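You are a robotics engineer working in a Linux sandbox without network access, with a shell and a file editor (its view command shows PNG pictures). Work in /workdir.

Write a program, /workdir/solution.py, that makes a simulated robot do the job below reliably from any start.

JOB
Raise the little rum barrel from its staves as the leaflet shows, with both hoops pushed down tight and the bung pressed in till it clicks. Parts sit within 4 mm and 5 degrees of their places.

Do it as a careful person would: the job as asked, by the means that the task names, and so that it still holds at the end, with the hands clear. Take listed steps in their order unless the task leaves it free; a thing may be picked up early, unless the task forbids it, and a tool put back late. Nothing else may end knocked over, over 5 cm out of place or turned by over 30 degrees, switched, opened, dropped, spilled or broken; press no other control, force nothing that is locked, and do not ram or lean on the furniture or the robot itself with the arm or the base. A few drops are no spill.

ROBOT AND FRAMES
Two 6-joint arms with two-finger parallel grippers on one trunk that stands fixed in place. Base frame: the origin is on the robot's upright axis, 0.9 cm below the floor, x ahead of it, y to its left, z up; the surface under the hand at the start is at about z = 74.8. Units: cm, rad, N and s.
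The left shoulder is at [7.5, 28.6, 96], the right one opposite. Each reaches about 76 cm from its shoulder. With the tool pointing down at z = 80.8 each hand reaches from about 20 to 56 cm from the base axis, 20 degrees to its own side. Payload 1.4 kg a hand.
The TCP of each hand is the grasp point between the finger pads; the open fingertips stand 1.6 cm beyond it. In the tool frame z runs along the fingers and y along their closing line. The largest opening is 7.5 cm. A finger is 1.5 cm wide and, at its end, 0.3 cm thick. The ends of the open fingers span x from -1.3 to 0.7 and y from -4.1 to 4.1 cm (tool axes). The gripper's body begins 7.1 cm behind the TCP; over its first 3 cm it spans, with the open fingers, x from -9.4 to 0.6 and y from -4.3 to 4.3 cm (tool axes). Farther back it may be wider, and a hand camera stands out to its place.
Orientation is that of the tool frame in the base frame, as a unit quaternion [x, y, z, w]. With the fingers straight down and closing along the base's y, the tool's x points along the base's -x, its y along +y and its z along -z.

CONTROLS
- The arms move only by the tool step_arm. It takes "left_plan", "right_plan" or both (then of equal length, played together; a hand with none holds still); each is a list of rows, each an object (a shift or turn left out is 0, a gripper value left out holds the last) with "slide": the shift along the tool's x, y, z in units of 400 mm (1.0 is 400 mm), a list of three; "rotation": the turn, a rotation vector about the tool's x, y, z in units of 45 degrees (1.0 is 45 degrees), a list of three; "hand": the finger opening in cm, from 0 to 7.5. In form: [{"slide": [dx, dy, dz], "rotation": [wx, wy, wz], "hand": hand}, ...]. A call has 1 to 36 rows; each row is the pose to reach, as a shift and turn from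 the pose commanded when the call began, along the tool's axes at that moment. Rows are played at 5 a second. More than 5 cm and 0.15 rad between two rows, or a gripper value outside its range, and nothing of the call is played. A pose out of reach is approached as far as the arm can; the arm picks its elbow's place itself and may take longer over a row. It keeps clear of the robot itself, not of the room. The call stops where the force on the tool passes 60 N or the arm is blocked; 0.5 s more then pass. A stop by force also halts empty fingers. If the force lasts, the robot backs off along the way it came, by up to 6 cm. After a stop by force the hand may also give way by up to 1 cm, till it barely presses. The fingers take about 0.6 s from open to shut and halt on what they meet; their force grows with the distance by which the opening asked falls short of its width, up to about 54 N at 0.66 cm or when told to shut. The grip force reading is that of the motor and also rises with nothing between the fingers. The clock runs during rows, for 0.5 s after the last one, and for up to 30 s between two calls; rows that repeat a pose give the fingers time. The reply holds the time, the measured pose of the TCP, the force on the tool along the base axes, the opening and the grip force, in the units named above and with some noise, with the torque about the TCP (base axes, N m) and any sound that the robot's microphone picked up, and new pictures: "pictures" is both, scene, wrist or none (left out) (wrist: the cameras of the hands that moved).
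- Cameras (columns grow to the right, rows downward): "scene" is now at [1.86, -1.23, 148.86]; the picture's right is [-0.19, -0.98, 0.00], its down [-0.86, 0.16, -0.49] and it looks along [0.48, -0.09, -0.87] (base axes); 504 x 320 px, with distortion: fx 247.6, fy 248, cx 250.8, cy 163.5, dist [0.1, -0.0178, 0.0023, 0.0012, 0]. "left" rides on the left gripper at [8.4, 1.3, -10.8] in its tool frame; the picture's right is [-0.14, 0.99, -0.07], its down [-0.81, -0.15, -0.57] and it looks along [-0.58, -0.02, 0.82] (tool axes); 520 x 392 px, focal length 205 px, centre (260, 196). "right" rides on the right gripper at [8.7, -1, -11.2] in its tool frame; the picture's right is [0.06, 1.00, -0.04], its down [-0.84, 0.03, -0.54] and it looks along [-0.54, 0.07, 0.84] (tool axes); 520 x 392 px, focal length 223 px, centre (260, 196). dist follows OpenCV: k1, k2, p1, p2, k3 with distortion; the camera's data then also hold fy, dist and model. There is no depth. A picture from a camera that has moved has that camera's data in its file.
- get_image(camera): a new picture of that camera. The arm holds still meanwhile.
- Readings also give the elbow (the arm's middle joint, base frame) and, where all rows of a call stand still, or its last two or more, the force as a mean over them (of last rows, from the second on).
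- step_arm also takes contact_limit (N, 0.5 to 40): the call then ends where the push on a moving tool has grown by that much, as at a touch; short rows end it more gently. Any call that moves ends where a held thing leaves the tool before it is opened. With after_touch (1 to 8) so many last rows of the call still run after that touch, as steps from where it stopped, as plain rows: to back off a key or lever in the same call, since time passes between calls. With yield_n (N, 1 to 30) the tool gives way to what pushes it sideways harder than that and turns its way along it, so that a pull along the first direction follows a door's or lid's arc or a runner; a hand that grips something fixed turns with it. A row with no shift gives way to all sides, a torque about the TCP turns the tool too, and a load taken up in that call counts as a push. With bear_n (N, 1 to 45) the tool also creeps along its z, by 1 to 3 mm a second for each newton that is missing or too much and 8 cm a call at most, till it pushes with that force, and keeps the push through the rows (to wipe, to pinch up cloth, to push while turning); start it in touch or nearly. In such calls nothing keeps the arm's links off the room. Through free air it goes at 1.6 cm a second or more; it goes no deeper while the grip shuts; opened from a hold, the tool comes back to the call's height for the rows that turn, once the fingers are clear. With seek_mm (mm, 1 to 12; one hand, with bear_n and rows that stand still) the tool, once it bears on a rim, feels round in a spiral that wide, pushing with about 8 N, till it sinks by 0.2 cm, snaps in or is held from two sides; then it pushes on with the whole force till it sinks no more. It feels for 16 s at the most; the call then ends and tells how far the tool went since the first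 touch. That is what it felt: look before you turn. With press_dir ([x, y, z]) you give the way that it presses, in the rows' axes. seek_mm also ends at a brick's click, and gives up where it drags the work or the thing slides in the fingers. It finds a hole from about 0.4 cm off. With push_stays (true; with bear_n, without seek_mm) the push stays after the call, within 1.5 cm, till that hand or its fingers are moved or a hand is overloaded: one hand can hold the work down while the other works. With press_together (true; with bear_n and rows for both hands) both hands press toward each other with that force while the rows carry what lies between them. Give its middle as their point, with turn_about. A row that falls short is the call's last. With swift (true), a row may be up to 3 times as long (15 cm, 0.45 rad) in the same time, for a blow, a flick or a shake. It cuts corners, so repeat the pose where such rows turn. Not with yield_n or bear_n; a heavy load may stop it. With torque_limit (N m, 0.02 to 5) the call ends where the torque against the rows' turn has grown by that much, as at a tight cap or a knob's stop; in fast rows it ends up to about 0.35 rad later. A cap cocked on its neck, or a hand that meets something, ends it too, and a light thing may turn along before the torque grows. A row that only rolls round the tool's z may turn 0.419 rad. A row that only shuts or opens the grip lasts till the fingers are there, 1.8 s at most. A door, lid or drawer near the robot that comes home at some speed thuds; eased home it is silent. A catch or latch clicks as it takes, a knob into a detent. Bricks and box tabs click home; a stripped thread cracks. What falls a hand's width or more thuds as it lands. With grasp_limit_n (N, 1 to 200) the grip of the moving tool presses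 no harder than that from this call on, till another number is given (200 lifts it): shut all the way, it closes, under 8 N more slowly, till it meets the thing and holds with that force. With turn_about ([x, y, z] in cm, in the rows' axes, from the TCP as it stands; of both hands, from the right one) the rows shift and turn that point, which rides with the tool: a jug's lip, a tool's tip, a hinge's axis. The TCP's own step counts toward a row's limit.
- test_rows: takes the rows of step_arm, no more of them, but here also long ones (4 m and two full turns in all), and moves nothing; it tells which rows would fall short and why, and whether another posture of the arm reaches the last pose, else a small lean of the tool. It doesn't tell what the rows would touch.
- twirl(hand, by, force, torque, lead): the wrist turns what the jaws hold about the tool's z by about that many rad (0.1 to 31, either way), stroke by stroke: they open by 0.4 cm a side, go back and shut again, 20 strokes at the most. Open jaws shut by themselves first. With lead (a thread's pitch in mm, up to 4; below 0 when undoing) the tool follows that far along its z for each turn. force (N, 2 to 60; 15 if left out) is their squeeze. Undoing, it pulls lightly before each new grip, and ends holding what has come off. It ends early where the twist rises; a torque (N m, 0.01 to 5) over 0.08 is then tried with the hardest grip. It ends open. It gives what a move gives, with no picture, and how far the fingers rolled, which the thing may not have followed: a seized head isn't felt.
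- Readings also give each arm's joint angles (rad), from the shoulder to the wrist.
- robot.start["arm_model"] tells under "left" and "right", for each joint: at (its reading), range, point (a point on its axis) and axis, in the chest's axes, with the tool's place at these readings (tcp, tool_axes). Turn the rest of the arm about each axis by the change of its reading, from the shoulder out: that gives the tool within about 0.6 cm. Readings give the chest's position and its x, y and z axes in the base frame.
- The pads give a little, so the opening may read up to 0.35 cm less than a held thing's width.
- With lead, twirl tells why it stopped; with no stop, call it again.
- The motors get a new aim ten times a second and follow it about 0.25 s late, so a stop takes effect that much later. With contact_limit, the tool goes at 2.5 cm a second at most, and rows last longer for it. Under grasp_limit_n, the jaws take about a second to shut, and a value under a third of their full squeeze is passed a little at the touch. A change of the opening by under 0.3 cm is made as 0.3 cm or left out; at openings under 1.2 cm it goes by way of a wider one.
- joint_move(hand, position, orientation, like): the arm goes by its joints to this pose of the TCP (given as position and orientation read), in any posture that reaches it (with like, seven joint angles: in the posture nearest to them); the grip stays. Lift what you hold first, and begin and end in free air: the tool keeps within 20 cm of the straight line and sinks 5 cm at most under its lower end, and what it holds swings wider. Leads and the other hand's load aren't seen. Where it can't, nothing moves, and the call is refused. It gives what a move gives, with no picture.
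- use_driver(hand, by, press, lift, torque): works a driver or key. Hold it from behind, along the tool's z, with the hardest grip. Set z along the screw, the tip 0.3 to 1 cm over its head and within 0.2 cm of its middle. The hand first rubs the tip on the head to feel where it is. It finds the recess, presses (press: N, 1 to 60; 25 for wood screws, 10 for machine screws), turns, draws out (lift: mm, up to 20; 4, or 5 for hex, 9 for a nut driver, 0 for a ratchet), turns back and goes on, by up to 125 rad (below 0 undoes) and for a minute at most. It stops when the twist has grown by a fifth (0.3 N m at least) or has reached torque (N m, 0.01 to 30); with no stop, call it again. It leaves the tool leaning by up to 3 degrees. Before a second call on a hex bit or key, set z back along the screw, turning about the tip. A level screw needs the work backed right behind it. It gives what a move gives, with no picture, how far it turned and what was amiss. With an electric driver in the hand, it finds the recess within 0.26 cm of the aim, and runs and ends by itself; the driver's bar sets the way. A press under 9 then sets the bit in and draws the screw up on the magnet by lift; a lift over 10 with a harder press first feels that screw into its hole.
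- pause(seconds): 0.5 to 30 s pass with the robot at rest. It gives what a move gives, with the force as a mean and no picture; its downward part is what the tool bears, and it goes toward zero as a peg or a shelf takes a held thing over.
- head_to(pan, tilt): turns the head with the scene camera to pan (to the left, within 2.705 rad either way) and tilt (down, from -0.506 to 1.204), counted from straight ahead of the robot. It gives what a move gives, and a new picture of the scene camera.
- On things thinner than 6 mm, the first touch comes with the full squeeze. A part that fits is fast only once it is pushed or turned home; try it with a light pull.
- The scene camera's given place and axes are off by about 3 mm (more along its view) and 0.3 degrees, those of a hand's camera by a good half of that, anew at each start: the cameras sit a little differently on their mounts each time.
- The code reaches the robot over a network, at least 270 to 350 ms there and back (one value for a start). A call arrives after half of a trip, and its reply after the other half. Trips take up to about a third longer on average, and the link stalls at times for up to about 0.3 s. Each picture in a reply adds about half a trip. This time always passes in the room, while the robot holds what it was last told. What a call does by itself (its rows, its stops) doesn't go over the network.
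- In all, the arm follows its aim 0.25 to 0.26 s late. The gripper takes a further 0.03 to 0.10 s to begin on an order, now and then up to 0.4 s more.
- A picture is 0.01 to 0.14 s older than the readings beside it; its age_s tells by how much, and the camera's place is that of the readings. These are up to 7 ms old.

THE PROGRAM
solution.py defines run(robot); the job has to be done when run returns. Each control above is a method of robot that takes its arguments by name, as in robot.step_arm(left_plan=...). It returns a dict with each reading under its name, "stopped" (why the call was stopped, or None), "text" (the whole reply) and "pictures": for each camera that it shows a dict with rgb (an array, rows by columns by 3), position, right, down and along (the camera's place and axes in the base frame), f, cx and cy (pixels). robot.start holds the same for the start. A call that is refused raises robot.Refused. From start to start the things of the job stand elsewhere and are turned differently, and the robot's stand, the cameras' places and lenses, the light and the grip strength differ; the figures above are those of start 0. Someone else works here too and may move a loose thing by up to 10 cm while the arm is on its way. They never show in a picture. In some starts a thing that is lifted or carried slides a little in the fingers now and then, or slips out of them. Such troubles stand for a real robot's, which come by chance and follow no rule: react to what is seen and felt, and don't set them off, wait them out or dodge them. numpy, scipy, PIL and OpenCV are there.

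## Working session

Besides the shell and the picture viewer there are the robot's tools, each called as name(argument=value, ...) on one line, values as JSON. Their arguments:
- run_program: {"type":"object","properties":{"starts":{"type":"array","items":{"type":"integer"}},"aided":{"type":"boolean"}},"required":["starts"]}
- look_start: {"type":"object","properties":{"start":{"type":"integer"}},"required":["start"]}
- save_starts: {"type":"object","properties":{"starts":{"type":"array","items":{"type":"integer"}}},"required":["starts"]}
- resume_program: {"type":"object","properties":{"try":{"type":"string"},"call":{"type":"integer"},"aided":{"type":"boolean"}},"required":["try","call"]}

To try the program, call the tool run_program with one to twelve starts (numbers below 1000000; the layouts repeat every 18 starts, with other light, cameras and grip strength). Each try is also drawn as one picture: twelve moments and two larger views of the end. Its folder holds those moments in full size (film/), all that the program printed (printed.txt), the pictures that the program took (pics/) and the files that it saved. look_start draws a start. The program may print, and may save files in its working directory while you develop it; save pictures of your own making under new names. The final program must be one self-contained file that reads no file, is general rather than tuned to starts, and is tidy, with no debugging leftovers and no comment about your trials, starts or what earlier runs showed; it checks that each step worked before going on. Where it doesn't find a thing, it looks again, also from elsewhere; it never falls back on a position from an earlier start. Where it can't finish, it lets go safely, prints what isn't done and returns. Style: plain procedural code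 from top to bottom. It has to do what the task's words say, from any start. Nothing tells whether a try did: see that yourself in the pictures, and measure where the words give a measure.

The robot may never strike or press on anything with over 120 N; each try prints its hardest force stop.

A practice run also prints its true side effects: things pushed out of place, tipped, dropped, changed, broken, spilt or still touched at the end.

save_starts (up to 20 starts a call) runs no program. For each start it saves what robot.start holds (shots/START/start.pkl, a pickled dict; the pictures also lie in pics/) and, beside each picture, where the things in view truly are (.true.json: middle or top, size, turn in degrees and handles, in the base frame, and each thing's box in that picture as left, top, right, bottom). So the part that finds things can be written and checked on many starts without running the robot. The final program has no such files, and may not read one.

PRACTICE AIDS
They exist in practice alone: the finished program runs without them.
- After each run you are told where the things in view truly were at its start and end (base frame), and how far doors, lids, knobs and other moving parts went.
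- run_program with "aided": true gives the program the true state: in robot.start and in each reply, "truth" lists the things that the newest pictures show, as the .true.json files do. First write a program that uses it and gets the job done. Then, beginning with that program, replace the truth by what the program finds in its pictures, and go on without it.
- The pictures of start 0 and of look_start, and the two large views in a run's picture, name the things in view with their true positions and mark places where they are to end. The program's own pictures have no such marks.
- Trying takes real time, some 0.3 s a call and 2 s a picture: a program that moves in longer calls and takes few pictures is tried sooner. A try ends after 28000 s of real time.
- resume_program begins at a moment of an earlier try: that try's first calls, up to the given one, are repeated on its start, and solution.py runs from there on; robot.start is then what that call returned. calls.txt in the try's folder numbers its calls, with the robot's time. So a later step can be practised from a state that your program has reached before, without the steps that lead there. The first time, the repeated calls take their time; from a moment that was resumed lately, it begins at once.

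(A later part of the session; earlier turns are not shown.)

```bash
cd /workdir && sed -n 300,600p src/9_job.py
```

```text
    say("  off seat", thing["kind"], T[2, 3], T[:2, 3], np.degrees(T[:2, 2]), thing["support"])  # DEV
    return T[2, 3], norm(T[:2, 3]), norm(T[:2, 2])


def on_the_way_down(w, kind, height, T):
    """Level, tilted and cocked poses, turned as this one, of a part between its place and this height above it."""
    foot = the(w, "foot")["T"]
    stage, bearing = grid(np.arange(6), np.arange(0, 6.2, 1.05))
    rise = height * np.array([0, 0.25, 0.5, 0.75, 1, 0.25])[stage]
    tilt = np.where(stage < 5, np.minimum(rise, height - rise) / 6, 0.28)
    poses = foot @ seat_of(w, kind, rise, bearing) @ spin(EY, tilt) @ spin(EZ, yaw_of(inverse(foot) @ T) - bearing)
    return poses[(tilt > 0) | (bearing == 0)]


def find_on_barrel(w, thing):
    """Finds a part that may have sunk or tilted on its way down to its place."""
    relocate(w, thing, [thing["T"], *on_the_way_down(w, thing["kind"], off_seat(w, thing)[0], thing["T"])], *HANDS)
    confirm(w, thing, 0.45 if thing["kind"] in HOOPS else 0.35)


def plan_press(w, thing, pressed, berth):
    """The hand and its pose, in the foot's frame, for pressing a part where it stands high, away from the sides just pressed.
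    Near the staves' tops the fingers keep further out by the berth. On the bung they stand as square as they can."""
    foot, (radius, height) = the(w, "foot")["T"], w["size"] * np.array(PRESSED_AT[thing["kind"]])
    bearing, lean, slant, yaw = grid(np.arange(0, 6.2, 0.26), [-0.1, 0, 0.1, 0.2], np.arange(-0.45, 0.5, 0.15),
                                     np.arange(-0.9, 1, 0.3))
    out = spin(EZ, bearing)[:, :3, 0]
    now = inverse(foot) @ thing["T"]
    spots = now[:3, 3] + height * now[:3, 2] + radius * (out - np.outer(out @ now[:3, 2], now[:3, 2]))
    spots += out * np.interp(w["size"] * BARREL_TOP - spots[:, 2:], [0.8, 2.3], [berth, 0])
    turns = spin(EZ, bearing) @ spin(EY, np.pi + lean) @ spin(EX, slant) @ spin(EZ, yaw)
    tools = shift(*spots.T) @ turns @ shift(0, 0, -FINGERTIP)
    used = sum(weight * out @ side for weight, side in zip((0.6, 0.4), pressed[::-1]))
    own = 3 * abs(lean - 0.03) + 4 * slant ** 2 + 0.7 * yaw ** 2 + (used - 5 * spots[:, 2]) / (np.ptp(spots[:, 2]) + 0.4)
    if thing["kind"] == "bung":
        own = abs(tools[:, 2, :2]) @ [30, 10] + w["dice"].uniform(0, len(pressed), len(tools))
        tools = tools @ shift(*np.clip(tools[:, 2, :2] * [3, 1], -0.5, 0.5).T)
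    options = []
    for hand in HANDS:
        costs, q = reach_costs(w, hand, 0.06, *(foot @ shift(0, 0, up) @ tools for up in (0, -1.5, 3)))
        costs = with_air(scene_for(w, hand, 0, [thing], alone=True), q, costs + own, -0.6)
        options.append((costs.min(), hand, tools[costs.argmin()], out[costs.argmin()]))
    cost, *plan = min(options, key=lambda option: option[0])
    if np.isinf(cost):
        raise RuntimeError("no hand can press on the %s" % thing["kind"])
    return plan


def press(w, thing, force, pressed, berth=0.0, enough=-0.7):
    """Presses a part down with the shut fingertips, and notes the side. Gives how far short of its place the tips stayed.
    It ends early when that is down to enough."""
    foot = the(w, "foot")
    hand, place, side = plan_press(w, thing, pressed, berth)
    say("press", thing["kind"], hand, foot["T"][:3, :3] @ side, (foot["T"] @ place)[:3, 2], berth)  # DEV
    pressed.append(side)
    take_posts(w, hand, shift(*3.5 * EZ + 1.2 * side) @ place, place, place[:3, 3] * [0.5, 0.5, 1] - 2 * EZ, side, 0)
    steer(w, hand, foot, shift(*1.8 * EZ + 0.5 * side) @ place, HANDS, 0.25, 2)
    steer(w, hand, foot, shift(0, 0, 0.7) @ place, HANDS, 0.15, 3, 1)
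    glide(w, hand, foot["T"] @ shift(0, 0, -0.3) @ place, step=0.3)
    for push in (2, 4, 6, 9, *range(force % 6 + 12, force + 1, 6)):
        push_down(w, hand, foot["T"] @ place, push)
        tip = apply(inverse(foot["T"] @ seat_of(w, thing["kind"])) @ tool(w, hand), FINGERTIP * EZ)
        short = tip[2] - w["size"] * PRESSED_AT[thing["kind"]][1] + FLEX * push
        say("  tip", push, norm(tip[:2]), short)  # DEV
        if short < enough or w["clicked"] and thing["kind"] == "bung":
            break
    ease_off(w, hand)
    glide(w, hand, shift(0, 0, 4) @ tool(w, hand))
    find_on_barrel(w, thing)
    return short


def high_side(w, thing):
    """How far the highest side of a hoop or of the head is above its place."""
    rise, _, tilt = off_seat(w, thing)
    return rise + tilt * PRESSED_AT[thing["kind"]][0]


def riding(w, hoop):
    """Whether a side of the hoop rests on the staves' tops."""
    return high_side(w, hoop) > w["size"] * (BARREL_TOP - SEAT_HEIGHTS[hoop["kind"]]) - 0.15


def fit_hoop(w, kind):
    """Lays a hoop over the staves and drives it down, side after side."""
    foot, thing, pressed, berth = the(w, "foot"), the(w, kind), [], 0.35 * (kind == "wide hoop")
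    if holder(w, thing) or off_seat(w, thing)[1] > 1.5 or riding(w, thing) and at_hand(w, thing):
        places = shift(0, 0, w["size"] * BARREL_TOP - 0.5) @ spin(EZ, np.arange(0, 6.2, 0.26))
        hand, _, place = bring(w, [thing], places, BARREL_TOP * EZ)
        for height, within in ((1.6, 0.3), (0.8, 0.12), (0.3, 0.3), (0, 0.4)):
            steer(w, hand, foot, shift(0, 0, height) @ place, HANDS, within, 3)
        for push in (4, 8, 12) if kind == "small hoop" else ():
            if high_side(w, thing) > 1.0:      # any deeper, the inner finger would be wedged against the staves
                work_in(w, hand, -push * EZ, *place @ SPIRAL[:None if riding(w, thing) else 1])
        let_go(w, hand)
        find_on_barrel(w, thing)
        snap(w, "laid on")  # DEV
    while len(pressed) < 3 or high_side(w, thing) > 0.3:
        if len(pressed) >= (3 if riding(w, thing) else 10):
            raise RuntimeError("the %s would not go down" % kind)
        before = high_side(w, thing)
        barely_on = kind == "small hoop" and before > 0.9      # a full press would cock it onto the staves' tops
        short = press(w, thing, 25 if len(pressed) < 4 else 38, pressed, berth, before - 0.45 if barely_on else -0.7)
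        if high_side(w, thing) > max(before - 0.4, 1.5):
            berth += 0.15 if short > 2.8 else -0.1
        snap(w, "pressed")  # DEV
    thing["seat"] = kind


def work_in(w, hand, push, *places):
    """Moves what the hand holds over these places while it pushes so, all in the foot's frame, and looks."""
    foot = the(w, "foot")["T"]
    bear(w, hand, foot[:3, :3] @ push, *foot @ places @ inverse(w["arms"][hand]["grip"]))
    check_hold(w, hand)
    look(w, *HANDS)
    w["arms"][hand]["held"]["kind"] in STAVES or off_seat(w, w["arms"][hand]["held"])  # DEV


def fit_head(w):
    """Dips one edge of the head between the staves, slides it home against them, and levels it onto their ledge."""
    foot, thing, pressed = the(w, "foot"), the(w, "head"), []
    if holder(w, thing) or abs(off_seat(w, thing)[0]) > 0.9:
        hand, _, seat = bring(w, [thing], seat_of(w, "head", 0, np.arange(8) * EIGHTH), BARREL_TOP * EZ)
        steer(w, hand, foot, seat @ shift(-0.6, 0, 2.7) @ spin(EY, HEAD_DIP), HANDS, 0.15, 3)
        steer(w, hand, foot, seat @ shift(-0.6, 0, 1.9) @ spin(EY, HEAD_DIP), HANDS, 0.25, 2)
        work_in(w, hand, -3 * EZ, seat @ shift(-0.6) @ spin(EY, HEAD_DIP))
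        wiggle = shift(0, 0.3 * np.array([0, 1, -1, 1, -1, 0])) @ spin(EZ, 0.04 * np.array([0, 1, 1, -1, -1, 0]))
        for tilt in (HEAD_DIP, 0.12, 0.05, 0):
            work_in(w, hand, 7 * tilt * seat[:3, 0] - 4 * EZ, *seat @ shift(2 * tilt) @ wiggle @ spin(EY, tilt))
        for push in (6, 9, 12):
            if off_seat(w, thing)[0] > 0.3:
                work_in(w, hand, -push * EZ, *seat @ SPIRAL)
        work_in(w, hand, -EZ, seat)
        let_go(w, hand)
        find_on_barrel(w, thing)
    for _ in range(3):
        rise, aside, tilt = off_seat(w, thing)
        if rise + 4 * tilt < 0.35 and aside < 0.5:
            thing["seat"] = "head"
            return
        press(w, thing, 15, pressed)
    raise RuntimeError("the head would not go in")


def insert_bung(w):
    """Feels the bung into the head's hole, and pushes it in till it stands there."""
    foot, thing = the(w, "foot"), the(w, "bung")
    hand, _, seat = bring(w, [thing], seat_of(w, "bung", 1.0, np.arange(0, 6.2, 0.26)), BARREL_TOP * EZ)
    for height, within in ((1.4, 0.2), (0.6, 0.08), (0.2, 0.2)):
        seat[:2, 3] = apply(inverse(foot["T"]) @ the(w, "head")["T"], 2.2 * EZ)[:2]
        steer(w, hand, foot, shift(0, 0, height) @ seat, HANDS, within, 3)
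    w["clicked"] = False
    for push in (3, 4, 6, 8):
        work_in(w, hand, -push * EZ, *seat @ SPIRAL[:1 if push == 3 else None])
        if off_seat(w, thing)[0] < 1.2 * w["size"] and norm((inverse(foot["T"] @ seat) @ thing["T"])[:2, 3]) < 0.25:
            break
    else:
        raise RuntimeError("the bung did not find its hole")
    snap(w, "bung in")  # DEV
    for push in (9, 13):
        work_in(w, hand, -push * EZ, seat)
    let_go(w, hand)
    find_on_barrel(w, thing)
    snap(w, "bung stands")  # DEV


def drive_bung(w):
    """Grips the standing bung high on its cap, with the wrist right above it, sets it straight and pushes till it clicks."""
    foot, thing, options = the(w, "foot"), the(w, "bung"), []
    grips = grip_family(np.tile(2.6 * w["size"] * EZ, (24, 1)), spin(EZ, np.arange(24) * np.pi / 24) @ END_FOR_END,
                        np.arange(-0.3, 0.35, 0.06), [0.65], 2.52 * w["size"])
    now = inverse(foot["T"]) @ thing["T"]
    straight = shift(*apply(now, EZ) - EZ) @ spin(EZ, yaw_of(now))
    for hand in HANDS:
        costs, q = reach_costs(w, hand, 0.03, *(foot["T"] @ T @ grips["T"] for T in (straight, now, shift(0, 0, 3) @ now)))
        leads = np.array([strain(w, hand, posture, -BUNG_FORCE * EZ) for posture in q])
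        centres, radii = arm_balls(hand, q + leads, 3)
        costs += 20 * norm(leads[:, 3:]) + 10 * (-joint_room(q + leads)).clip(0)
        costs += 0.3 * (radii - body_gaps(centres)).max(1, initial=0)
        options.append((costs.min(), hand, costs.argmin()))
    cost, hand, number = min(options)
    say("drive", options, (foot["T"] @ straight @ grips["T"][number])[:3, 2])  # DEV
    if np.isinf(cost):
        return
    grip = grips["T"][number]
    take_posts(w, hand, shift(0, 0, 3) @ now @ grip, now @ grip, BARREL_TOP * EZ, 0 * EX, 3.8)
    steer(w, hand, thing, shift(0, 0, 1.5) @ grip, HANDS, 0.25, 2)
    steer(w, hand, thing, grip, HANDS, 0.12, 3)
    close_on(w, hand, thing, grips, number)
    place = foot["T"] @ straight @ inverse(w["arms"][hand]["grip"])
    try:
        for push in range(BUNG_FORCE % 5, BUNG_FORCE + 1, 5):
            if not w["clicked"]:
                push_down(w, hand, place, push)
                dev_bung(w, hand)  # DEV
    finally:
        if holder(w, thing):
            let_go(w, hand, 1.0)
    find_on_barrel(w, thing)


def bung_home(w):
    return w["clicked"] and off_seat(w, the(w, "bung"))[0] < 0.45


def fit_bung(w):
    """Sets the bung in and pushes it home: in a grip and, where that slides on it, with the fingertips on its top."""
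    thing, pressed = the(w, "bung"), []
    if holder(w, thing) or max(off_seat(w, thing) / np.array([1.5, 0.5, 0.25])) > 1:
        insert_bung(w)
    for push, *details in ([drive_bung], [drive_bung], [press, thing, BUNG_FORCE, pressed], [press, thing, BUNG_FORCE, pressed]):
        if not bung_home(w):
            push(w, *details)
    if not bung_home(w):
        raise RuntimeError("the bung did not click home")
    thing["seat"] = "bung"


def withdraw(w, hand):
    """Backs the hand off the straight way that gives it the most air, and parks it."""
    if w["arms"][hand]["push"].any():
        ease_off(w, hand)
    scene, start = scene_for(w, hand), tool(w, hand)
    if clearance(scene, joints(w, hand))[0] < 1:
        ways = unit(np.array([EZ, -start[:3, 2], EZ - start[:3, 2], EZ - EX]))
        q = joints_for(hand, shift(*np.transpose(np.arange(1, 6)[:, None, None] * ways)) @ start)
        q = q.clip(JOINT_LOW + scene["misread"], JOINT_HIGH + scene["misread"])
        follow(w, hand, q[clearance(scene, q).reshape(len(ways), -1).clip(max=1).sum(1).argmax()])
    park(w, hand)


def lay_aside(w, keep=(), anyhow=False):
    """Empties the hands of all but these things; anyhow, as they hang in the fingers."""
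    for arm in w["arms"].values():
        if arm["held"] and not any(arm["held"] is thing for thing in keep):
            turn = (spin(EY, np.pi - 0.5) @ arm["grip"])[:3, :3] if anyhow else None
            set_down(w, arm["held"], free_places(w, arm["held"], site_of(w), turn))


def recover(w, kind, troubles):
    """Before a step that needs such a part: clears the hands away, and looks for what is missing or may have moved."""
    for hand in sorted(HANDS, key=lambda hand: bool(w["arms"][hand]["held"])):
        withdraw(w, hand)
    if troubles % 3 == 0 < troubles:
        lay_aside(w, (), troubles > 3)
    unsought = any(thing["T"] is None and thing["sought"] < 2 for thing in w["things"])
    if unsought or troubles % 2 == 0 < troubles or the(w, "foot")["T"] is None or not loose(w, kind):
        look_around(w)
    if not loose(w, kind) and steps_left(w)[0][1] == kind:
        raise RuntimeError("no %s was found" % kind)


def steps_left(w):
    """The steps still to do, in the leaflet's order: what each is called, the part that it needs, and how it is done."""
    steps = {"foot": ("foot", "foot", ready_foot)}
    steps |= {slot: ("stave %d" % (slot + 1), STAVES[slot == 0], raise_stave, slot) for slot in range(8)}
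    for kind, *how in (("wide hoop", fit_hoop, "wide hoop"), ("head", fit_head),
                       ("small hoop", fit_hoop, "small hoop"), ("bung", fit_bung)):
        steps[kind] = (kind, kind, *how)
    return [step for seat, step in steps.items() if not any(thing["seat"] == seat for thing in w["things"])]


def attempt(w, step, *details):
    """Tells whether the step went through without a trouble."""
    try:
        step(w, *details)
    except Exception as trouble:
        say(traceback.format_exc()) if not isinstance(trouble, RuntimeError) else 0  # DEV
        say("TROUBLE", trouble, traceback.format_exc().count("File"), [l.split()[-1] for l in traceback.format_exc().split("\n") if "File" in l])  # DEV
        print("Trouble:", trouble)
        return False
    return True


def build(w):
    """Does the steps in their order. A step that runs into trouble is begun anew from what is then seen."""
    troubles = 0
    for _ in range(80):
        if not steps_left(w) or troubles > MOST_TROUBLES:
            return
        name, kind, *how = steps_left(w)[0]
        snap(w, "step " + name)  # DEV
        if attempt(w, recover, kind, troubles) and (steps_left(w)[0][0] != name or attempt(w, *how)):
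            troubles = 0
        else:
            troubles += 1


def run(robot):
    w = new_world(robot)
    if any(attempt(w, get_bearings) for _ in range(3)):
        build(w)
        any(attempt(w, lay_aside, (), number > 0) for number in range(4))
        for hand in HANDS * 2:
            attempt(w, withdraw, hand)
    if steps_left(w):
        print("Not done:", ", ".join(step[0] for step in steps_left(w)))
```

```bash
cd /workdir && cat src/7_moving.py
```

```text
# ---------------------------------------------------------------- keeping clear of things

AIR = np.array([1.7, 1.6, 2.8, 1.8, 1.6])      # gaps kept on the way from place to place; the last is from the table's edge
PARKED = np.array([-0.45, -0.1, 1.6, 1.2, 1.57, 0])
DRAWN_IN = np.array([0.3, 0.25, 2.25, 0.95, 1.57, 0])
JOINT_WEIGHT = np.array([1.5, 1.5, 1.2, 0.8, 0.7, 0.5])
BALL_MARGIN = np.r_[np.tile(np.interp(FINGER_BALLS[:, 2], [-7, -1], [0.4, 0]), 2), [0.4] * len(PALM_BALLS), [1.0] * 10]
CAMERA_BALL = len(BALL_MARGIN) - 11


def hull(w, thing):
    """Points on a thing's skin and edges, with a berth around the tap."""
    shape = SHAPES[thing["kind"]]
    berth = (0.5 * (shape["paint"] == BRASS)[:, None] * shape["normal"])[shape["skin face"]]
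    return apply(thing["T"], w["size"] * np.r_[shape["skin"] + berth, shape["edge"][shape["crease"]]])


def scene_for(w, hand, opening=None, without=(), alone=False):
    """What this arm has to keep clear of, and what it carries."""
    arm, other = w["arms"][hand], w["arms"][OTHER[hand]]
    points = [hull(w, thing)[::4 if thing["kind"] == "leaflet" else 1]
              for thing in known(w, arm["held"], other["held"] if alone else None, *without)]
    points = np.concatenate(points + [np.zeros((1, 3))])
    scene = {"hand": hand, "opening": arm["opening"] if opening is None else opening, "load": np.zeros((0, 3)),
             "points": cKDTree(points, balanced_tree=False), "floor": w["table"], "misread": joint_errors(w, hand, DRAWN_IN),
             "other": None if alone else arm_balls(OTHER[hand], joints(w, OTHER[hand]), other["opening"])}
    return carrying(w, scene, arm["held"], arm["grip"]) if arm["held"] else scene


def carrying(w, scene, thing, in_hand):
    points = SHAPES[thing["kind"]]["edge"]
    return scene | {"load": apply(in_hand, w["size"] * points[np.linspace(0, len(points) - 1, 90).astype(int)])}


def body_gaps(points):
    """How far these points are from the room that the robot keeps for its own body: chest plate, mast and shoulders."""
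    x, y, z = np.moveaxis(points, -1, 0)
    beyond = np.array([[x - 16, x - 10, np.hypot(x - 6, abs(y) - 30) - 5.5], [z - 88, abs(y) - 11, z - 100]]).clip(0)
    return np.hypot(*beyond).min(0)


def gaps_around(scene, q):
    """For each posture: how far the arm is from the things and from all else, then the same for its load, up to 3 cm."""
    centres, radii = arm_balls(scene["hand"], q, scene["opening"])
    load, upper_arm = apply(tool_pose(scene["hand"], q), scene["load"]), centres[:, -2]
    centres, radii = np.concatenate([centres, load], 1), np.r_[radii + BALL_MARGIN, np.zeros(load.shape[1])]
    things, rest = np.zeros(centres.shape[:2]), centres[..., 2] - scene["floor"]
    as_read = np.concatenate([arm_balls(scene["hand"], q - scene["misread"], scene["opening"] + 2.5)[0], load], 1)
    rest = np.minimum(rest, body_gaps(np.array([centres + 1.5 * EX, as_read])).min(0))
    rest[:, CAMERA_BALL] = np.minimum(rest[:, CAMERA_BALL], norm(centres[:, CAMERA_BALL] - upper_arm) - 4)
    for group, reach in ((radii < 1, 4), (radii >= 1, 9)):
        things[:, group] = scene["points"].query(centres[:, group], eps=0.03, distance_upper_bound=reach)[0]
    if scene["other"]:
        apart = cdist(centres.reshape(-1, 3), scene["other"][0]) - scene["other"][1]
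        rest = np.minimum(rest, apart.min(1).reshape(rest.shape))
    return np.concatenate([part.min(-1, initial=3.0)
                           for part in np.split(np.array([things, rest]) - radii, [len(BALL_MARGIN)], -1)]).T


def clearance(scene, q):
    q = np.reshape(q, (-1, 6))
    return np.concatenate([gaps_around(scene, q[first:first + 1000]).min(1) for first in range(0, len(q), 1000)])


def joint_line(start, goal, step):
    return np.linspace(start, goal, int(norm((goal - start) * JOINT_WEIGHT) / step) + 2)


def tool_line(start, goal, step):
    change = difference(goal, start)
    shares = np.linspace(0, 1, int(max(norm(change[3:]), 15 * norm(change[:3])) / step) + 2)[1:]
    return np.array([nudged(start, share * change) for share in shares])


def plan_route(w, scene, start, goal):
    """Postures that lead from start to goal through free air, with any load kept over the table."""
    def air(q):
        load = apply(tool_pose(scene["hand"], q), scene["load"])
        inside = inside_table(w, load.mean(1)) - 1 if len(scene["load"]) else np.full(len(q), 3.0)
        return np.c_[gaps_around(scene, q), inside]

    def passable(q):
        away = [end.min() + care * (end - end.min()) + 4 * norm((q - at) * JOINT_WEIGHT)[:, None]
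                for end, at in zip(ends, (start, goal))]
        return (air(q) >= np.minimum(np.minimum(*away), 0.4 + care * (AIR - 0.4))).all(1)

    ends, trees = air(np.array([start, goal])) - 0.15, ([[start]], [[goal]])       # each entry of a tree is a route from that end
    for round_number in range(70):
        care = np.interp(round_number, [12, 60], [1, 0])
        tips = [np.array([route[-1] for route in tree]) for tree in trees]
        apart = cdist(tips[0] * JOINT_WEIGHT, tips[1] * JOINT_WEIGHT)
        for _ in range(min(round_number * 3 + 1, 6)):
            drawn = apart + w["dice"].uniform(0, 9, (len(apart), 1)) + w["dice"].uniform(0, 9, len(apart.T))
            a, b = np.unravel_index(drawn.argmin(), apart.shape)
            if passable(joint_line(tips[0][a], tips[1][b], 0.04)).all():
                route, short = trees[0][a] + trees[1][b][::-1], [0]
                while short[-1] < len(route) - 1:
                    short.append(next(k for k in range(len(route) - 1, 0, -1)
                                      if k == short[-1] + 1 or passable(joint_line(route[short[-1]], route[k], 0.04)).all()))
                return [route[k] for k in short]
        for tree, tip in zip(trees, tips):
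            roots, ways = w["dice"].choice(tip, 30), w["dice"].normal([0, -0.5, 0, 0, 0, 0], 1 / JOINT_WEIGHT, (30, 6))
            aims = (roots + ways * w["dice"].uniform(0.05, 0.7, (30, 1))).clip(JOINT_LOW + 0.15, JOINT_HIGH - 0.15)
            nearest = cdist(aims * JOINT_WEIGHT, tip * JOINT_WEIGHT).argmin(1)
            step = (aims - tip[nearest]) / np.maximum(norm((aims - tip[nearest]) * JOINT_WEIGHT) / 0.4, 1)[:, None]
            lines = tip[nearest] + np.linspace(0.1, 1, 10)[:, None, None] * step
            free = passable(lines.reshape(-1, 6)).reshape(10, -1).cumprod(0).sum(0)
            tree.extend([tree[nearest[k]] + [lines[free[k] - 2, k]] for k in np.flatnonzero(free > 1)])
    raise RuntimeError("no free way for the %s arm" % scene["hand"])


def postures(w, hand, poses):
    """True joint angles for these tool poses, and how far the motors then are from their stops."""
    q = joints_for(hand, poses)
    made_up = q - joints_for(hand, shift(*-root_shift(w, hand)) @ poses)
    read = q - w["arms"][hand]["errors"][:6] - made_up / np.maximum(abs(made_up).max(-1, keepdims=True) / MOST_MADE_UP, 1)
    return q, np.minimum(joint_room(read), joint_room(q + [0, 0, 0.1, 0, 0, 0]))


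# ---------------------------------------------------------------- moving and looking

def play_rows(w, hand, commands, opening=None, **manner):
    arm = w["arms"][hand]
    rows = [{"slide": (step[:3, 3] / 40).tolist(), "rotation": (Rotation.from_matrix(step[:3, :3]).as_rotvec() / EIGHTH).tolist()}
            for step in inverse(arm["command"]) @ commands]
    if opening is not None:
        rows[0]["hand"] = float(np.clip(opening, 0, 7.5))
    reply = w["robot"].step_arm(**{hand + "_plan": rows}, **manner)
    note_readings(w, reply)
    DEV['cmd'] = commands[-1]; dev_reply(w, hand, reply)  # DEV
    short = "out of reach" in reply["text"]
    arm.update(command=commands[-1], adrift=arm["adrift"] or short)
    if reply["stopped"] or short and not (arm["push"].any() or set_command(w, hand, commands[-1])):
        arm.update(command=read_pose(reply, hand), adrift=True, push=0 * EZ)
        set_command(w, hand, arm["command"])
        check_hold(w, hand)
        raise RuntimeError("the %s arm was stopped: %s" % (hand, reply["stopped"] or "out of reach"))


def strain(w, hand, q, push):
    """How far the soft joints' commands have to lead them, to push so with the fingertips or with a held thing."""
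    arm, T = w["arms"][hand], tool_pose(hand, q)
    if arm["held"]:
        return (push + WEIGHTS[arm["held"]["kind"]] * EZ) @ jacobian(hand, q, (T @ arm["grip"])[:3, 3])[3:] / STIFFNESS
    return push @ jacobian(hand, q, apply(T, FINGERTIP * EZ))[3:] / STIFFNESS


def follow(w, hand, path, opening=None, push=0 * EZ):
    """Goes through these true postures, leading each joint by what friction, load and push hold back."""
    arm = w["arms"][hand]
    at, way, lead, commands = arm["read"], arm["way"], np.zeros(6), [arm["command"]]
    errors = joint_errors(w, hand, at)
    for q, arm["push"] in zip(path, np.linspace(arm["push"] * push.any(), push, len(path) + 1)[1:]):
        errors = joint_errors(w, hand, q - joint_errors(w, hand, q - errors, way), way)
        way, lead = np.clip(way + (q - errors - at) / 0.003, -1, 1), np.clip(lead + 2.5 * (q - errors - at), -LAG, LAG)
        at = q - errors
        motors = np.clip(at + lead + strain(w, hand, q, arm["push"]), JOINT_LOW - 0.02, JOINT_HIGH + 0.02)
        commands.extend(tool_line(commands[-1], tool_pose(hand, motors), 2.1))
    arm["aim"] = at  # DEV
    for first in range(1, len(commands), 36):
        play_rows(w, hand, commands[first:first + 36], opening)


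def glide(w, hand, *poses, step=0.7, push=0 * EZ):
    """Moves the tool along straight lines through these poses."""
    line = np.concatenate([tool_line(a, b, step) for a, b in zip((tool(w, hand),) + poses, poses)])
    path, room = postures(w, hand, np.repeat(line, 1 + push.any() * 4 // len(line), 0))
    if room.min() < -0.05:
        raise RuntimeError("out of the %s arm's reach" % hand)
    follow(w, hand, path, push=push)


def bear(w, hand, push, *poses):
    """Pushes with this force while the tool passes over these poses, at whatever height it has got to."""
    sunk = tool(w, hand)[2, 3] - poses[0][2, 3]
    glide(w, hand, *shift(0, 0, sunk) @ poses, step=0.3, push=push)


def push_down(w, hand, T, force):
    """Pushes down at this pose. What would take too long a lead of the joints, the robot's own pressing adds,
    along the way in which the soft arm has to be led for a straight push."""
    arm, q = w["arms"][hand], joints(w, hand)
    give = strain(w, hand, q, -EZ) - strain(w, hand, q, 0 * EZ)
    if not arm["adrift"] or not arm["push"].any():
        bear(w, hand, -min(force, 0.24 / abs(give).max(), 13 / norm(jacobian(hand, q, T[:3, 3])[3:] @ give)) * EZ, T)
    aim, missing = arm["command"], force + arm["push"][2]
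    if missing > 2 or arm["adrift"]:
        turn, way = np.split(difference(tool_pose(hand, joints_for(hand, aim) + give), aim), 2)
        arm.update(adrift=True, push=-force * EZ)
        say("  creep", unit(way), np.degrees(missing * turn))  # DEV
        play_rows(w, hand, [nudged(aim, np.r_[share * missing * turn, 0, 0, 0]) for share in np.linspace(0.1, 3, 30).clip(max=1)],
                  bear_n=float(np.clip(-unit(way)[2] * force, 1, 45)), push_stays=True,
                  press_dir=(unit(way) @ aim[:3, :3]).tolist())


def ease_off(w, hand):
    """Ends a push, with the tool staying where it is."""
    w["arms"][hand]["push"] = 0 * EZ
    if not set_command(w, hand, tool_pose(hand, w["arms"][hand]["read"])):
        glide(w, hand, tool(w, hand))


def travel(w, hand, goal, opening=None):
    """Takes the arm to a posture through free air."""
    arm = w["arms"][hand]
    scene = scene_for(w, hand, max(opening or 0, arm["opening"]))
    route = plan_route(w, scene, joints(w, hand), goal)
    path = np.concatenate([joint_line(a, b, 0.075) for a, b in zip(route, route[1:])])
    arm["trim"] = np.zeros(3)
    follow(w, hand, path, opening)
    if abs(arm["read"] - joints_for(hand, arm["command"])).max() > 0.12:
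        ease_off(w, hand)
        raise RuntimeError("the %s arm was held up on its way" % hand)
    set_command(w, hand, arm["command"])
    check_hold(w, hand)


def set_command(w, hand, T):
    """Gives the arm an absolute aim, from which later rows are counted."""
    try:
        reply = w["robot"].joint_move(hand=hand, position=T[:3, 3].tolist(),
                                      orientation=Rotation.from_matrix(T[:3, :3]).as_quat().tolist())
    except w["robot"].Refused as refusal:
        print("refused", refusal)  # DEV
        return False
    note_readings(w, reply)
    w["arms"][hand].update(command=read_pose(reply, hand) if reply["stopped"] else T, adrift=bool(reply["stopped"]))
    return not reply["stopped"]


def set_fingers(w, hand, opening):
    play_rows(w, hand, [w["arms"][hand]["command"]] * 2, opening)


def check_hold(w, hand):
    arm = w["arms"][hand]
    if arm["held"] and arm["opening"] < min(arm["width"] / 4, 0.3):
        thing, arm["held"] = arm["held"], None
        lose(thing)
        raise RuntimeError("the %s slipped out of the %s hand" % (thing["kind"], hand))


def picture(w, hand):
    reply = w["robot"].get_image(camera=hand)
    note_readings(w, reply)
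    return new_view(w, hand, reply["pictures"][hand]) | {"call": DEV["n"]}  # DEV
    return new_view(w, hand, reply["pictures"][hand])


def look(w, *hands, reaches=(8, 4, 2)):
    """Takes pictures with these hands and corrects all beliefs by them."""
    views = [picture(w, hand) for hand in hands]
    for thing in known(w):
        forget(w, thing["terms"], np.repeat([0.015, 0.12] if holder(w, thing) else [0.002, 0.02], 3), 1.0)
    fit_world(w, views, reaches, PLAY / 4, 42)
    dev_look(w, views)  # DEV
    return views


def viewpoints(w, hand, point, distances, slopes):
    """Postures in which this hand's camera has the point in the free part of its picture, and the cameras' poses."""
    bearing, slope, distance, roll, aside = grid(np.arange(0, 6.2, 0.35), slopes, distances, np.arange(0, 6.2, 0.4),
                                                 [-0.35, 0, 0.35])
    cameras = (shift(*point) @ spin(EZ, bearing) @ spin(EY, np.pi / 2 + slope) @ shift(0, 0, -distance) @ spin(EZ, roll)
               @ spin(EY, aside) @ spin(EX, -0.33))
    q, room = postures(w, hand, cameras @ inverse(mount(w, hand)))
    return q[room > 0.08], cameras[room > 0.08]


def first_clear(scene, q, cost, air):
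    """The cheapest of these postures that has so much air around it."""
    order = np.argsort(cost)[:1500]
    for first in range(0, len(order), 50):
        clear = clearance(scene, q[order[first:first + 50]]) >= air
        if clear.any():
            return q[order[first + clear.argmax()]]
    return None


def watch(w, hand, point, working, facing=0 * EX):
    """Takes this hand to where its camera sees the point while the other arm is in the working postures."""
    centres, radii = arm_balls(OTHER[hand], working, 4)
    centres, radii = centres[:, radii > 1].reshape(-1, 3), np.tile(radii[radii > 1], len(working))
    q, cameras = viewpoints(w, hand, point, (20, 24, 29, 35), (0.35, 0.6, 0.85))
    sight = cameras[:, :3, 3] - point
    hidden = sum((cdist(point + share * sight, centres) < radii + 1).any(1) for share in (0.3, 0.45, 0.6, 0.8))
    alike = abs(unit(sight) @ unit((tool_pose(OTHER[hand], working[-1]) @ mount(w, OTHER[hand]))[:3, 3] - point))
    cost = norm(sight) / 12 + 2 * hidden + alike - 0.8 * unit(sight) @ facing + 0.15 * norm((q - joints(w, hand)) * JOINT_WEIGHT)
    scene = scene_for(w, hand)
    scene["other"] = (np.r_[scene["other"][0], centres, [point]], np.r_[scene["other"][1], radii + 2, 7])
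    best = first_clear(scene, q, cost, 2.5)
    travel(w, hand, PARKED if best is None else best)
```

```bash
cd /workdir && cat dev/hooks.py dev/r1.py dev/r3.py dev/pr.py dev/t2.py dev/ed.py; grep -n "bung" src/2_shapes.py
```

```text
# ---- development hooks
import pickle, time, sys, traceback, glob
DEV = dict(n=0, t0=time.time(), log=None, truth=[], clock=0)
np.set_printoptions(precision=2, suppress=True, linewidth=200)
def say(*a):
    if DEV['log'] is None: DEV['log'] = open('log.txt', 'w', buffering=1) if DEV.get('live') else sys.stdout
    print(DEV['n'], *[('%.2f' % x if isinstance(x, (float, np.floating)) else np.array(x) if isinstance(x, list) and x and isinstance(x[0], (float, np.floating)) else x) for x in a], file=DEV['log'])
class Counting:
    def __init__(self, robot): self._r = robot
    def __getattr__(self, k):
        v = getattr(self._r, k)
        if k in ('start', 'Refused'): return v
        def call(**kw):
            r = v(**kw)
            DEV['n'] += 1
            DEV['clock'] = r.get('clock', DEV['clock'])
            if r.get('pictures') and r.get('truth'): DEV['truth'] = r['truth']
            return r
        return call
def dev_reply(w, hand, reply):
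    arm = w['arms'][hand]
    extra = [l for l in reply['text'].split('\n') if l.strip() and not l.startswith(('left_', 'right_', 'left joints', 'right joints', 'chest', 'head', 'clock'))]
    extra = [l for l in extra if 'played' not in l or reply['stopped']]
    err = 1000 * (arm['read'] - arm['aim']) if 'aim' in arm else np.zeros(6)
    if DEV.get('live'):
        with open('moves.pkl', 'ab') as f: pickle.dump(dict(n=DEV['n'], hand=hand, cmd=DEV.get('cmd'), aim=arm.get('aim'), read=arm['read'], F=reply[hand + '_wrist_force'], M=reply[hand + '_ft_torque'], held=arm['held'] and arm['held']['kind'], grip=arm.get('grip'), stopped=reply['stopped']), f)
    say('     .', hand[0], tool(w, hand)[:3, 3], 'op', arm['opening'], 'F', np.round(reply[hand + '_wrist_force']).astype(int), 'e', np.round(err).astype(int), *extra)
def dev_overlay(w, view, sc=2):
    things = [t for t in known(w) if t['kind'] != 'leaflet' and in_sight(view, t, 60)]
    im = cv2.resize(view['rgb'][..., ::-1], None, fx=sc, fy=sc, interpolation=cv2.INTER_CUBIC); F = faces_in_view(w, view, things)
    for t in things:
        m = edge_matches(w, view, F, t, 2)
        if m:
            ok = (m['quality'] * (abs(m['offset']) < 1)).max(1) > .15
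            for p, o in zip(m['spots'], ok): cv2.circle(im, tuple(np.round(((p + .5) * sc - .5) * 4).astype(int)), 4, (0, 255, 0) if o else (255, 0, 255), -1, cv2.LINE_8, 2)
    return im
def dev_look(w, views):
    if DEV.get('live'):
        os.makedirs('looks', exist_ok=True)
        pickle.dump(dict(size=w['size'], table=w['table'], inside=w['inside'].astype(np.float16), things=w['things'], arms=w['arms'], truth=DEV['truth'], doubt=w['doubt'].astype(np.float32),
                         views=[{k: v[k] for k in ('hand', 'f', 'centre', 'T', 'read', 'way', 'terms', 'call')} for v in views]), open('looks/%d.pkl' % DEV['n'], 'wb'))
    eye = views[0]['T'][:3, 3]
    near = sorted([t for t in known(w) if t.get('shown', 0) > 20], key=lambda t: norm(t['T'][:3, 3] - eye) - 99 * bool(holder(w, t)) - 10 * (t['kind'] == 'foot'))[:5]
    say('    look', ''.join(v['hand'][0] for v in views), ' '.join('%s%s %d/%d' % ('*' * bool(holder(w, t)), t['kind'][:4], 100 * t['support'], t['shown']) for t in near))
def snap(w, tag):
    say('SNAP', tag, 'real %d s, clock %d, cpu %d, size %.3f' % (time.time() - DEV['t0'], DEV['clock'], time.process_time(), w['size']))
    if DEV.get('live'): pickle.dump({k: v for k, v in w.items() if k not in ('robot', 'grips')}, open('snap%d.pkl' % DEV['n'], 'wb'))
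def dev_world(robot, resume=None):
    DEV['live'] = True
    robot = Counting(robot)
    if resume:
        w = pickle.load(open(glob.glob('/workdir/runs/%s*/snap%d.pkl' % resume)[0], 'rb')); w['robot'] = robot; DEV['n'] = resume[1]
    else: w = new_world(robot)
    w['dbg'] = []; w['grips'] = {}
    w.setdefault('gathered', 0); w.setdefault('clicked', False)
    for a in w['arms'].values(): a.setdefault('trim', np.zeros(3))
    for t in w['things']: t.setdefault('missed', []); t.setdefault('ends', 0); t.setdefault('tap', np.array([5.0 * (t['kind'] == 'tap stave'), 0]))
    if not resume: pickle.dump((robot.start, robot.start.get('truth')), open('start.pkl', 'wb'))
    return w
TOP = GROOVE_HEIGHT + 2 * STAVE_END
def rel(w, kind):
    T = inverse(the(w, 'foot')['T']) @ the(w, kind)['T']
    say('REL', kind, T[:3, 3], 'z/size %.2f' % (T[2, 3] / w['size']), 'tilt', np.degrees(T[:2, 2]), 'sup %.2f' % the(w, kind)['support'])
def leans(w):
    F = the(w, 'foot')['T']
    say('LEANS', np.array([np.degrees(difference(inverse(F @ stave_seat(w, t['seat'])) @ t['T'], pose())[:2]) for t in sorted([t for t in w['things'] if t['kind'] in STAVES and t['seat'] is not None], key=lambda t: t['seat'])]).T.round(1).tolist())
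def dev_bung(w, hand):
    if not DEV.get('bench'): return
    w['robot'].get_image(camera=OTHER[hand])
    T = {t['name']: t for t in DEV['truth']}
    if 'barrel bung' in T and 'barrel head' in T:
        b, h = T['barrel bung'], T['barrel head']
        say('TRUE', np.array(b['centre']) - h['centre'], b['tilt'], h['centre'], h['tilt'])
RESUME = None
MOST_TROUBLES = 7
def run(robot):
    w = dev_world(robot, RESUME)
    try:
        if not RESUME: get_bearings(w)
        build(w)
        say('LEFT', [s[0] for s in steps_left(w)])
        if not steps_left(w):
            for hand in HANDS: attempt(w, withdraw, hand)
        snap(w, 'end')
    except Exception:
        say(traceback.format_exc())
def run(robot):
    global the, BARREL_TOP
    w = dev_world(robot); DEV['bench'] = True
    try:
        get_bearings(w)
        head, foot = the(w, 'head'), the(w, 'foot')
        places = free_places(w, head, np.array([0., 0.]))
        far = lambda T: min(abs(norm(T[:2, 3] - arm_root(h)[:2]) - 40) for h in HANDS) + 0.3 * abs(T[1, 3] + 5)
        say('head', head['T'][:3, 3], far(head['T']), np.array(sorted(far(T) for T in places))[:5])
        real_the = the
        the = lambda w, kind: real_the(w, 'head' if kind == 'foot' else kind)
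        SEAT_HEIGHTS['bung'] -= SEAT_HEIGHTS['head']; SEAT_HEIGHTS['head'] = 0; BARREL_TOP = 2.0
        any(attempt(w, insert_bung) for _ in range(2)); dev_bung(w, 'right')
        for _ in range(3):
            if not w['clicked']:
                attempt(w, drive_bung); dev_bung(w, 'right'); off_seat(w, the(w, 'bung'))
        snap(w, 'end')
    except Exception:
        say(traceback.format_exc())
exec(open('/workdir/dev/ld.py').read())
import json,copy
def _num(f): return int(f.split('/')[-1].split('_')[0])
def pr_views(w,run,lo,hi,op=0,park=True):
    V=[]
    for f in sorted(glob.glob('/workdir/runs/0%s_start%s/pics/*t.json'%tuple(run.split('_'))),key=_num):
        if not lo<=_num(f)<=hi: continue
        h=f[:-5].split('_')[-1]; p=json.load(open(f)); p['rgb']=cv2.imread(f[:-4]+'png')[...,::-1]
        w['arms'][h]['opening']=op[h] if isinstance(op,dict) else op
        if park: w['arms'][OTHER[h]]['read']=PARKED.copy()
        note_readings(w,dict(text='',pictures={h:p})); V.append(new_view(w,h,p)|{'call':_num(f)})
    return V
def pr_world(run):
    c='/tmp/pr%s.pkl'%run
    if not os.path.exists(c):
        D='/workdir/runs/0%s_start%s/'%tuple(run.split('_')); st=dict(text='',pictures={})
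        if os.path.exists(D+'start.pkl'): st=pickle.load(open(D+'start.pkl','rb'))[0]
        else: st=pickle.load(open('/workdir/shots/%s/start.pkl'%run.split('_')[1],'rb'))
        w=new_world(types.SimpleNamespace(start=st)); w['dbg']=[]; w['robot']=None
        V=pr_views(w,run,1,50,7.5)[:18]; calibrate(w,V); find_table(w,V); find_size(w,V); find_things(w,V,KINDS); take_stock(w,V)
        pickle.dump((w,V),open(c,'wb'))
    return pickle.load(open(c,'rb'))
def pr_barrel(w,V,x,y,yaw,upto=('wide hoop','head','small hoop')):
    F=shift(x,y,w['table'])@spin(EZ,np.radians(yaw-90)); sp=[.01]*3+[.2]*3
    put(w,the(w,'foot'),F,sp); the(w,'foot')['seat']='foot'
    for k,t in enumerate(sorted([t for t in w['things'] if t['kind'] in STAVES],key=lambda t:t['kind']!='tap stave')): put(w,t,F@stave_seat(w,k),sp); t['seat']=k
    for k in upto: put(w,the(w,k),F@seat_of(w,k),sp); the(w,k)['seat']=k
    fit_world(w,V,(8,4,2),PLAY,60)
exec(open('/workdir/dev/pr.py').read())
w,_=pr_world('49_127'); V=pr_views(w,'49_127',1690,1760); print([v['call'] for v in V])
pr_barrel(w,V,45.2,-4.5,103,('wide hoop','head','small hoop','bung')); b=the(w,'bung'); b['seat']=None
print([(t['kind'][:4],int(100*t['support']),int(t['shown'])) for t in known(w)]); off_seat(w,b)
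lose(b)
for k in range(3):
    w['dbg']=[]; find_things(w,V,['bung'],k); print(np.array(w['dbg'][0][1])[:3] if w['dbg'] else None, b['T'] is not None and b['T'][:3,3])
import glob,re
def sub(old,new,count=1):
    hits=[f for f in glob.glob('/workdir/src/*.py') if old in open(f).read()]
    assert len(hits)==1 and (count==0 or open(hits[0]).read().count(old)==count),(old[:60],hits,[open(h).read().count(old) for h in hits])
    s=open(hits[0]).read(); open(hits[0],'w').write(s.replace(old,new))
def fn(name,new):
    """replace a whole function"""
    for f in glob.glob('/workdir/src/*.py'):
        s=open(f).read(); m=re.search(r'^def %s\(.*?(?=\n\n\n|\n?\Z)'%name,s,re.S|re.M)
        if m:
            s=s[:m.start()]+new.strip('\n')+s[m.end():]
            open(f,'w').write(s if new.strip() else s.replace('\n\n\n\n\n\n','\n\n\n').rstrip('\n')+'\n'); return
    assert 0,name
114:    "bung": solid([lathe([(0, 0), (0.6, 0), (0.72, 0.22), (0.72, 1.3), (1.24, 1.3), (1.27, 2.47), (1.07, 2.82), (0, 2.82)],
118:    "bung block": solid([block(5.87, 5.87, 2.04), patch(5.15, 5.15, -1.03, FELT)]),
121:           "head": 0.4, "bung": 0.1}      # N
```

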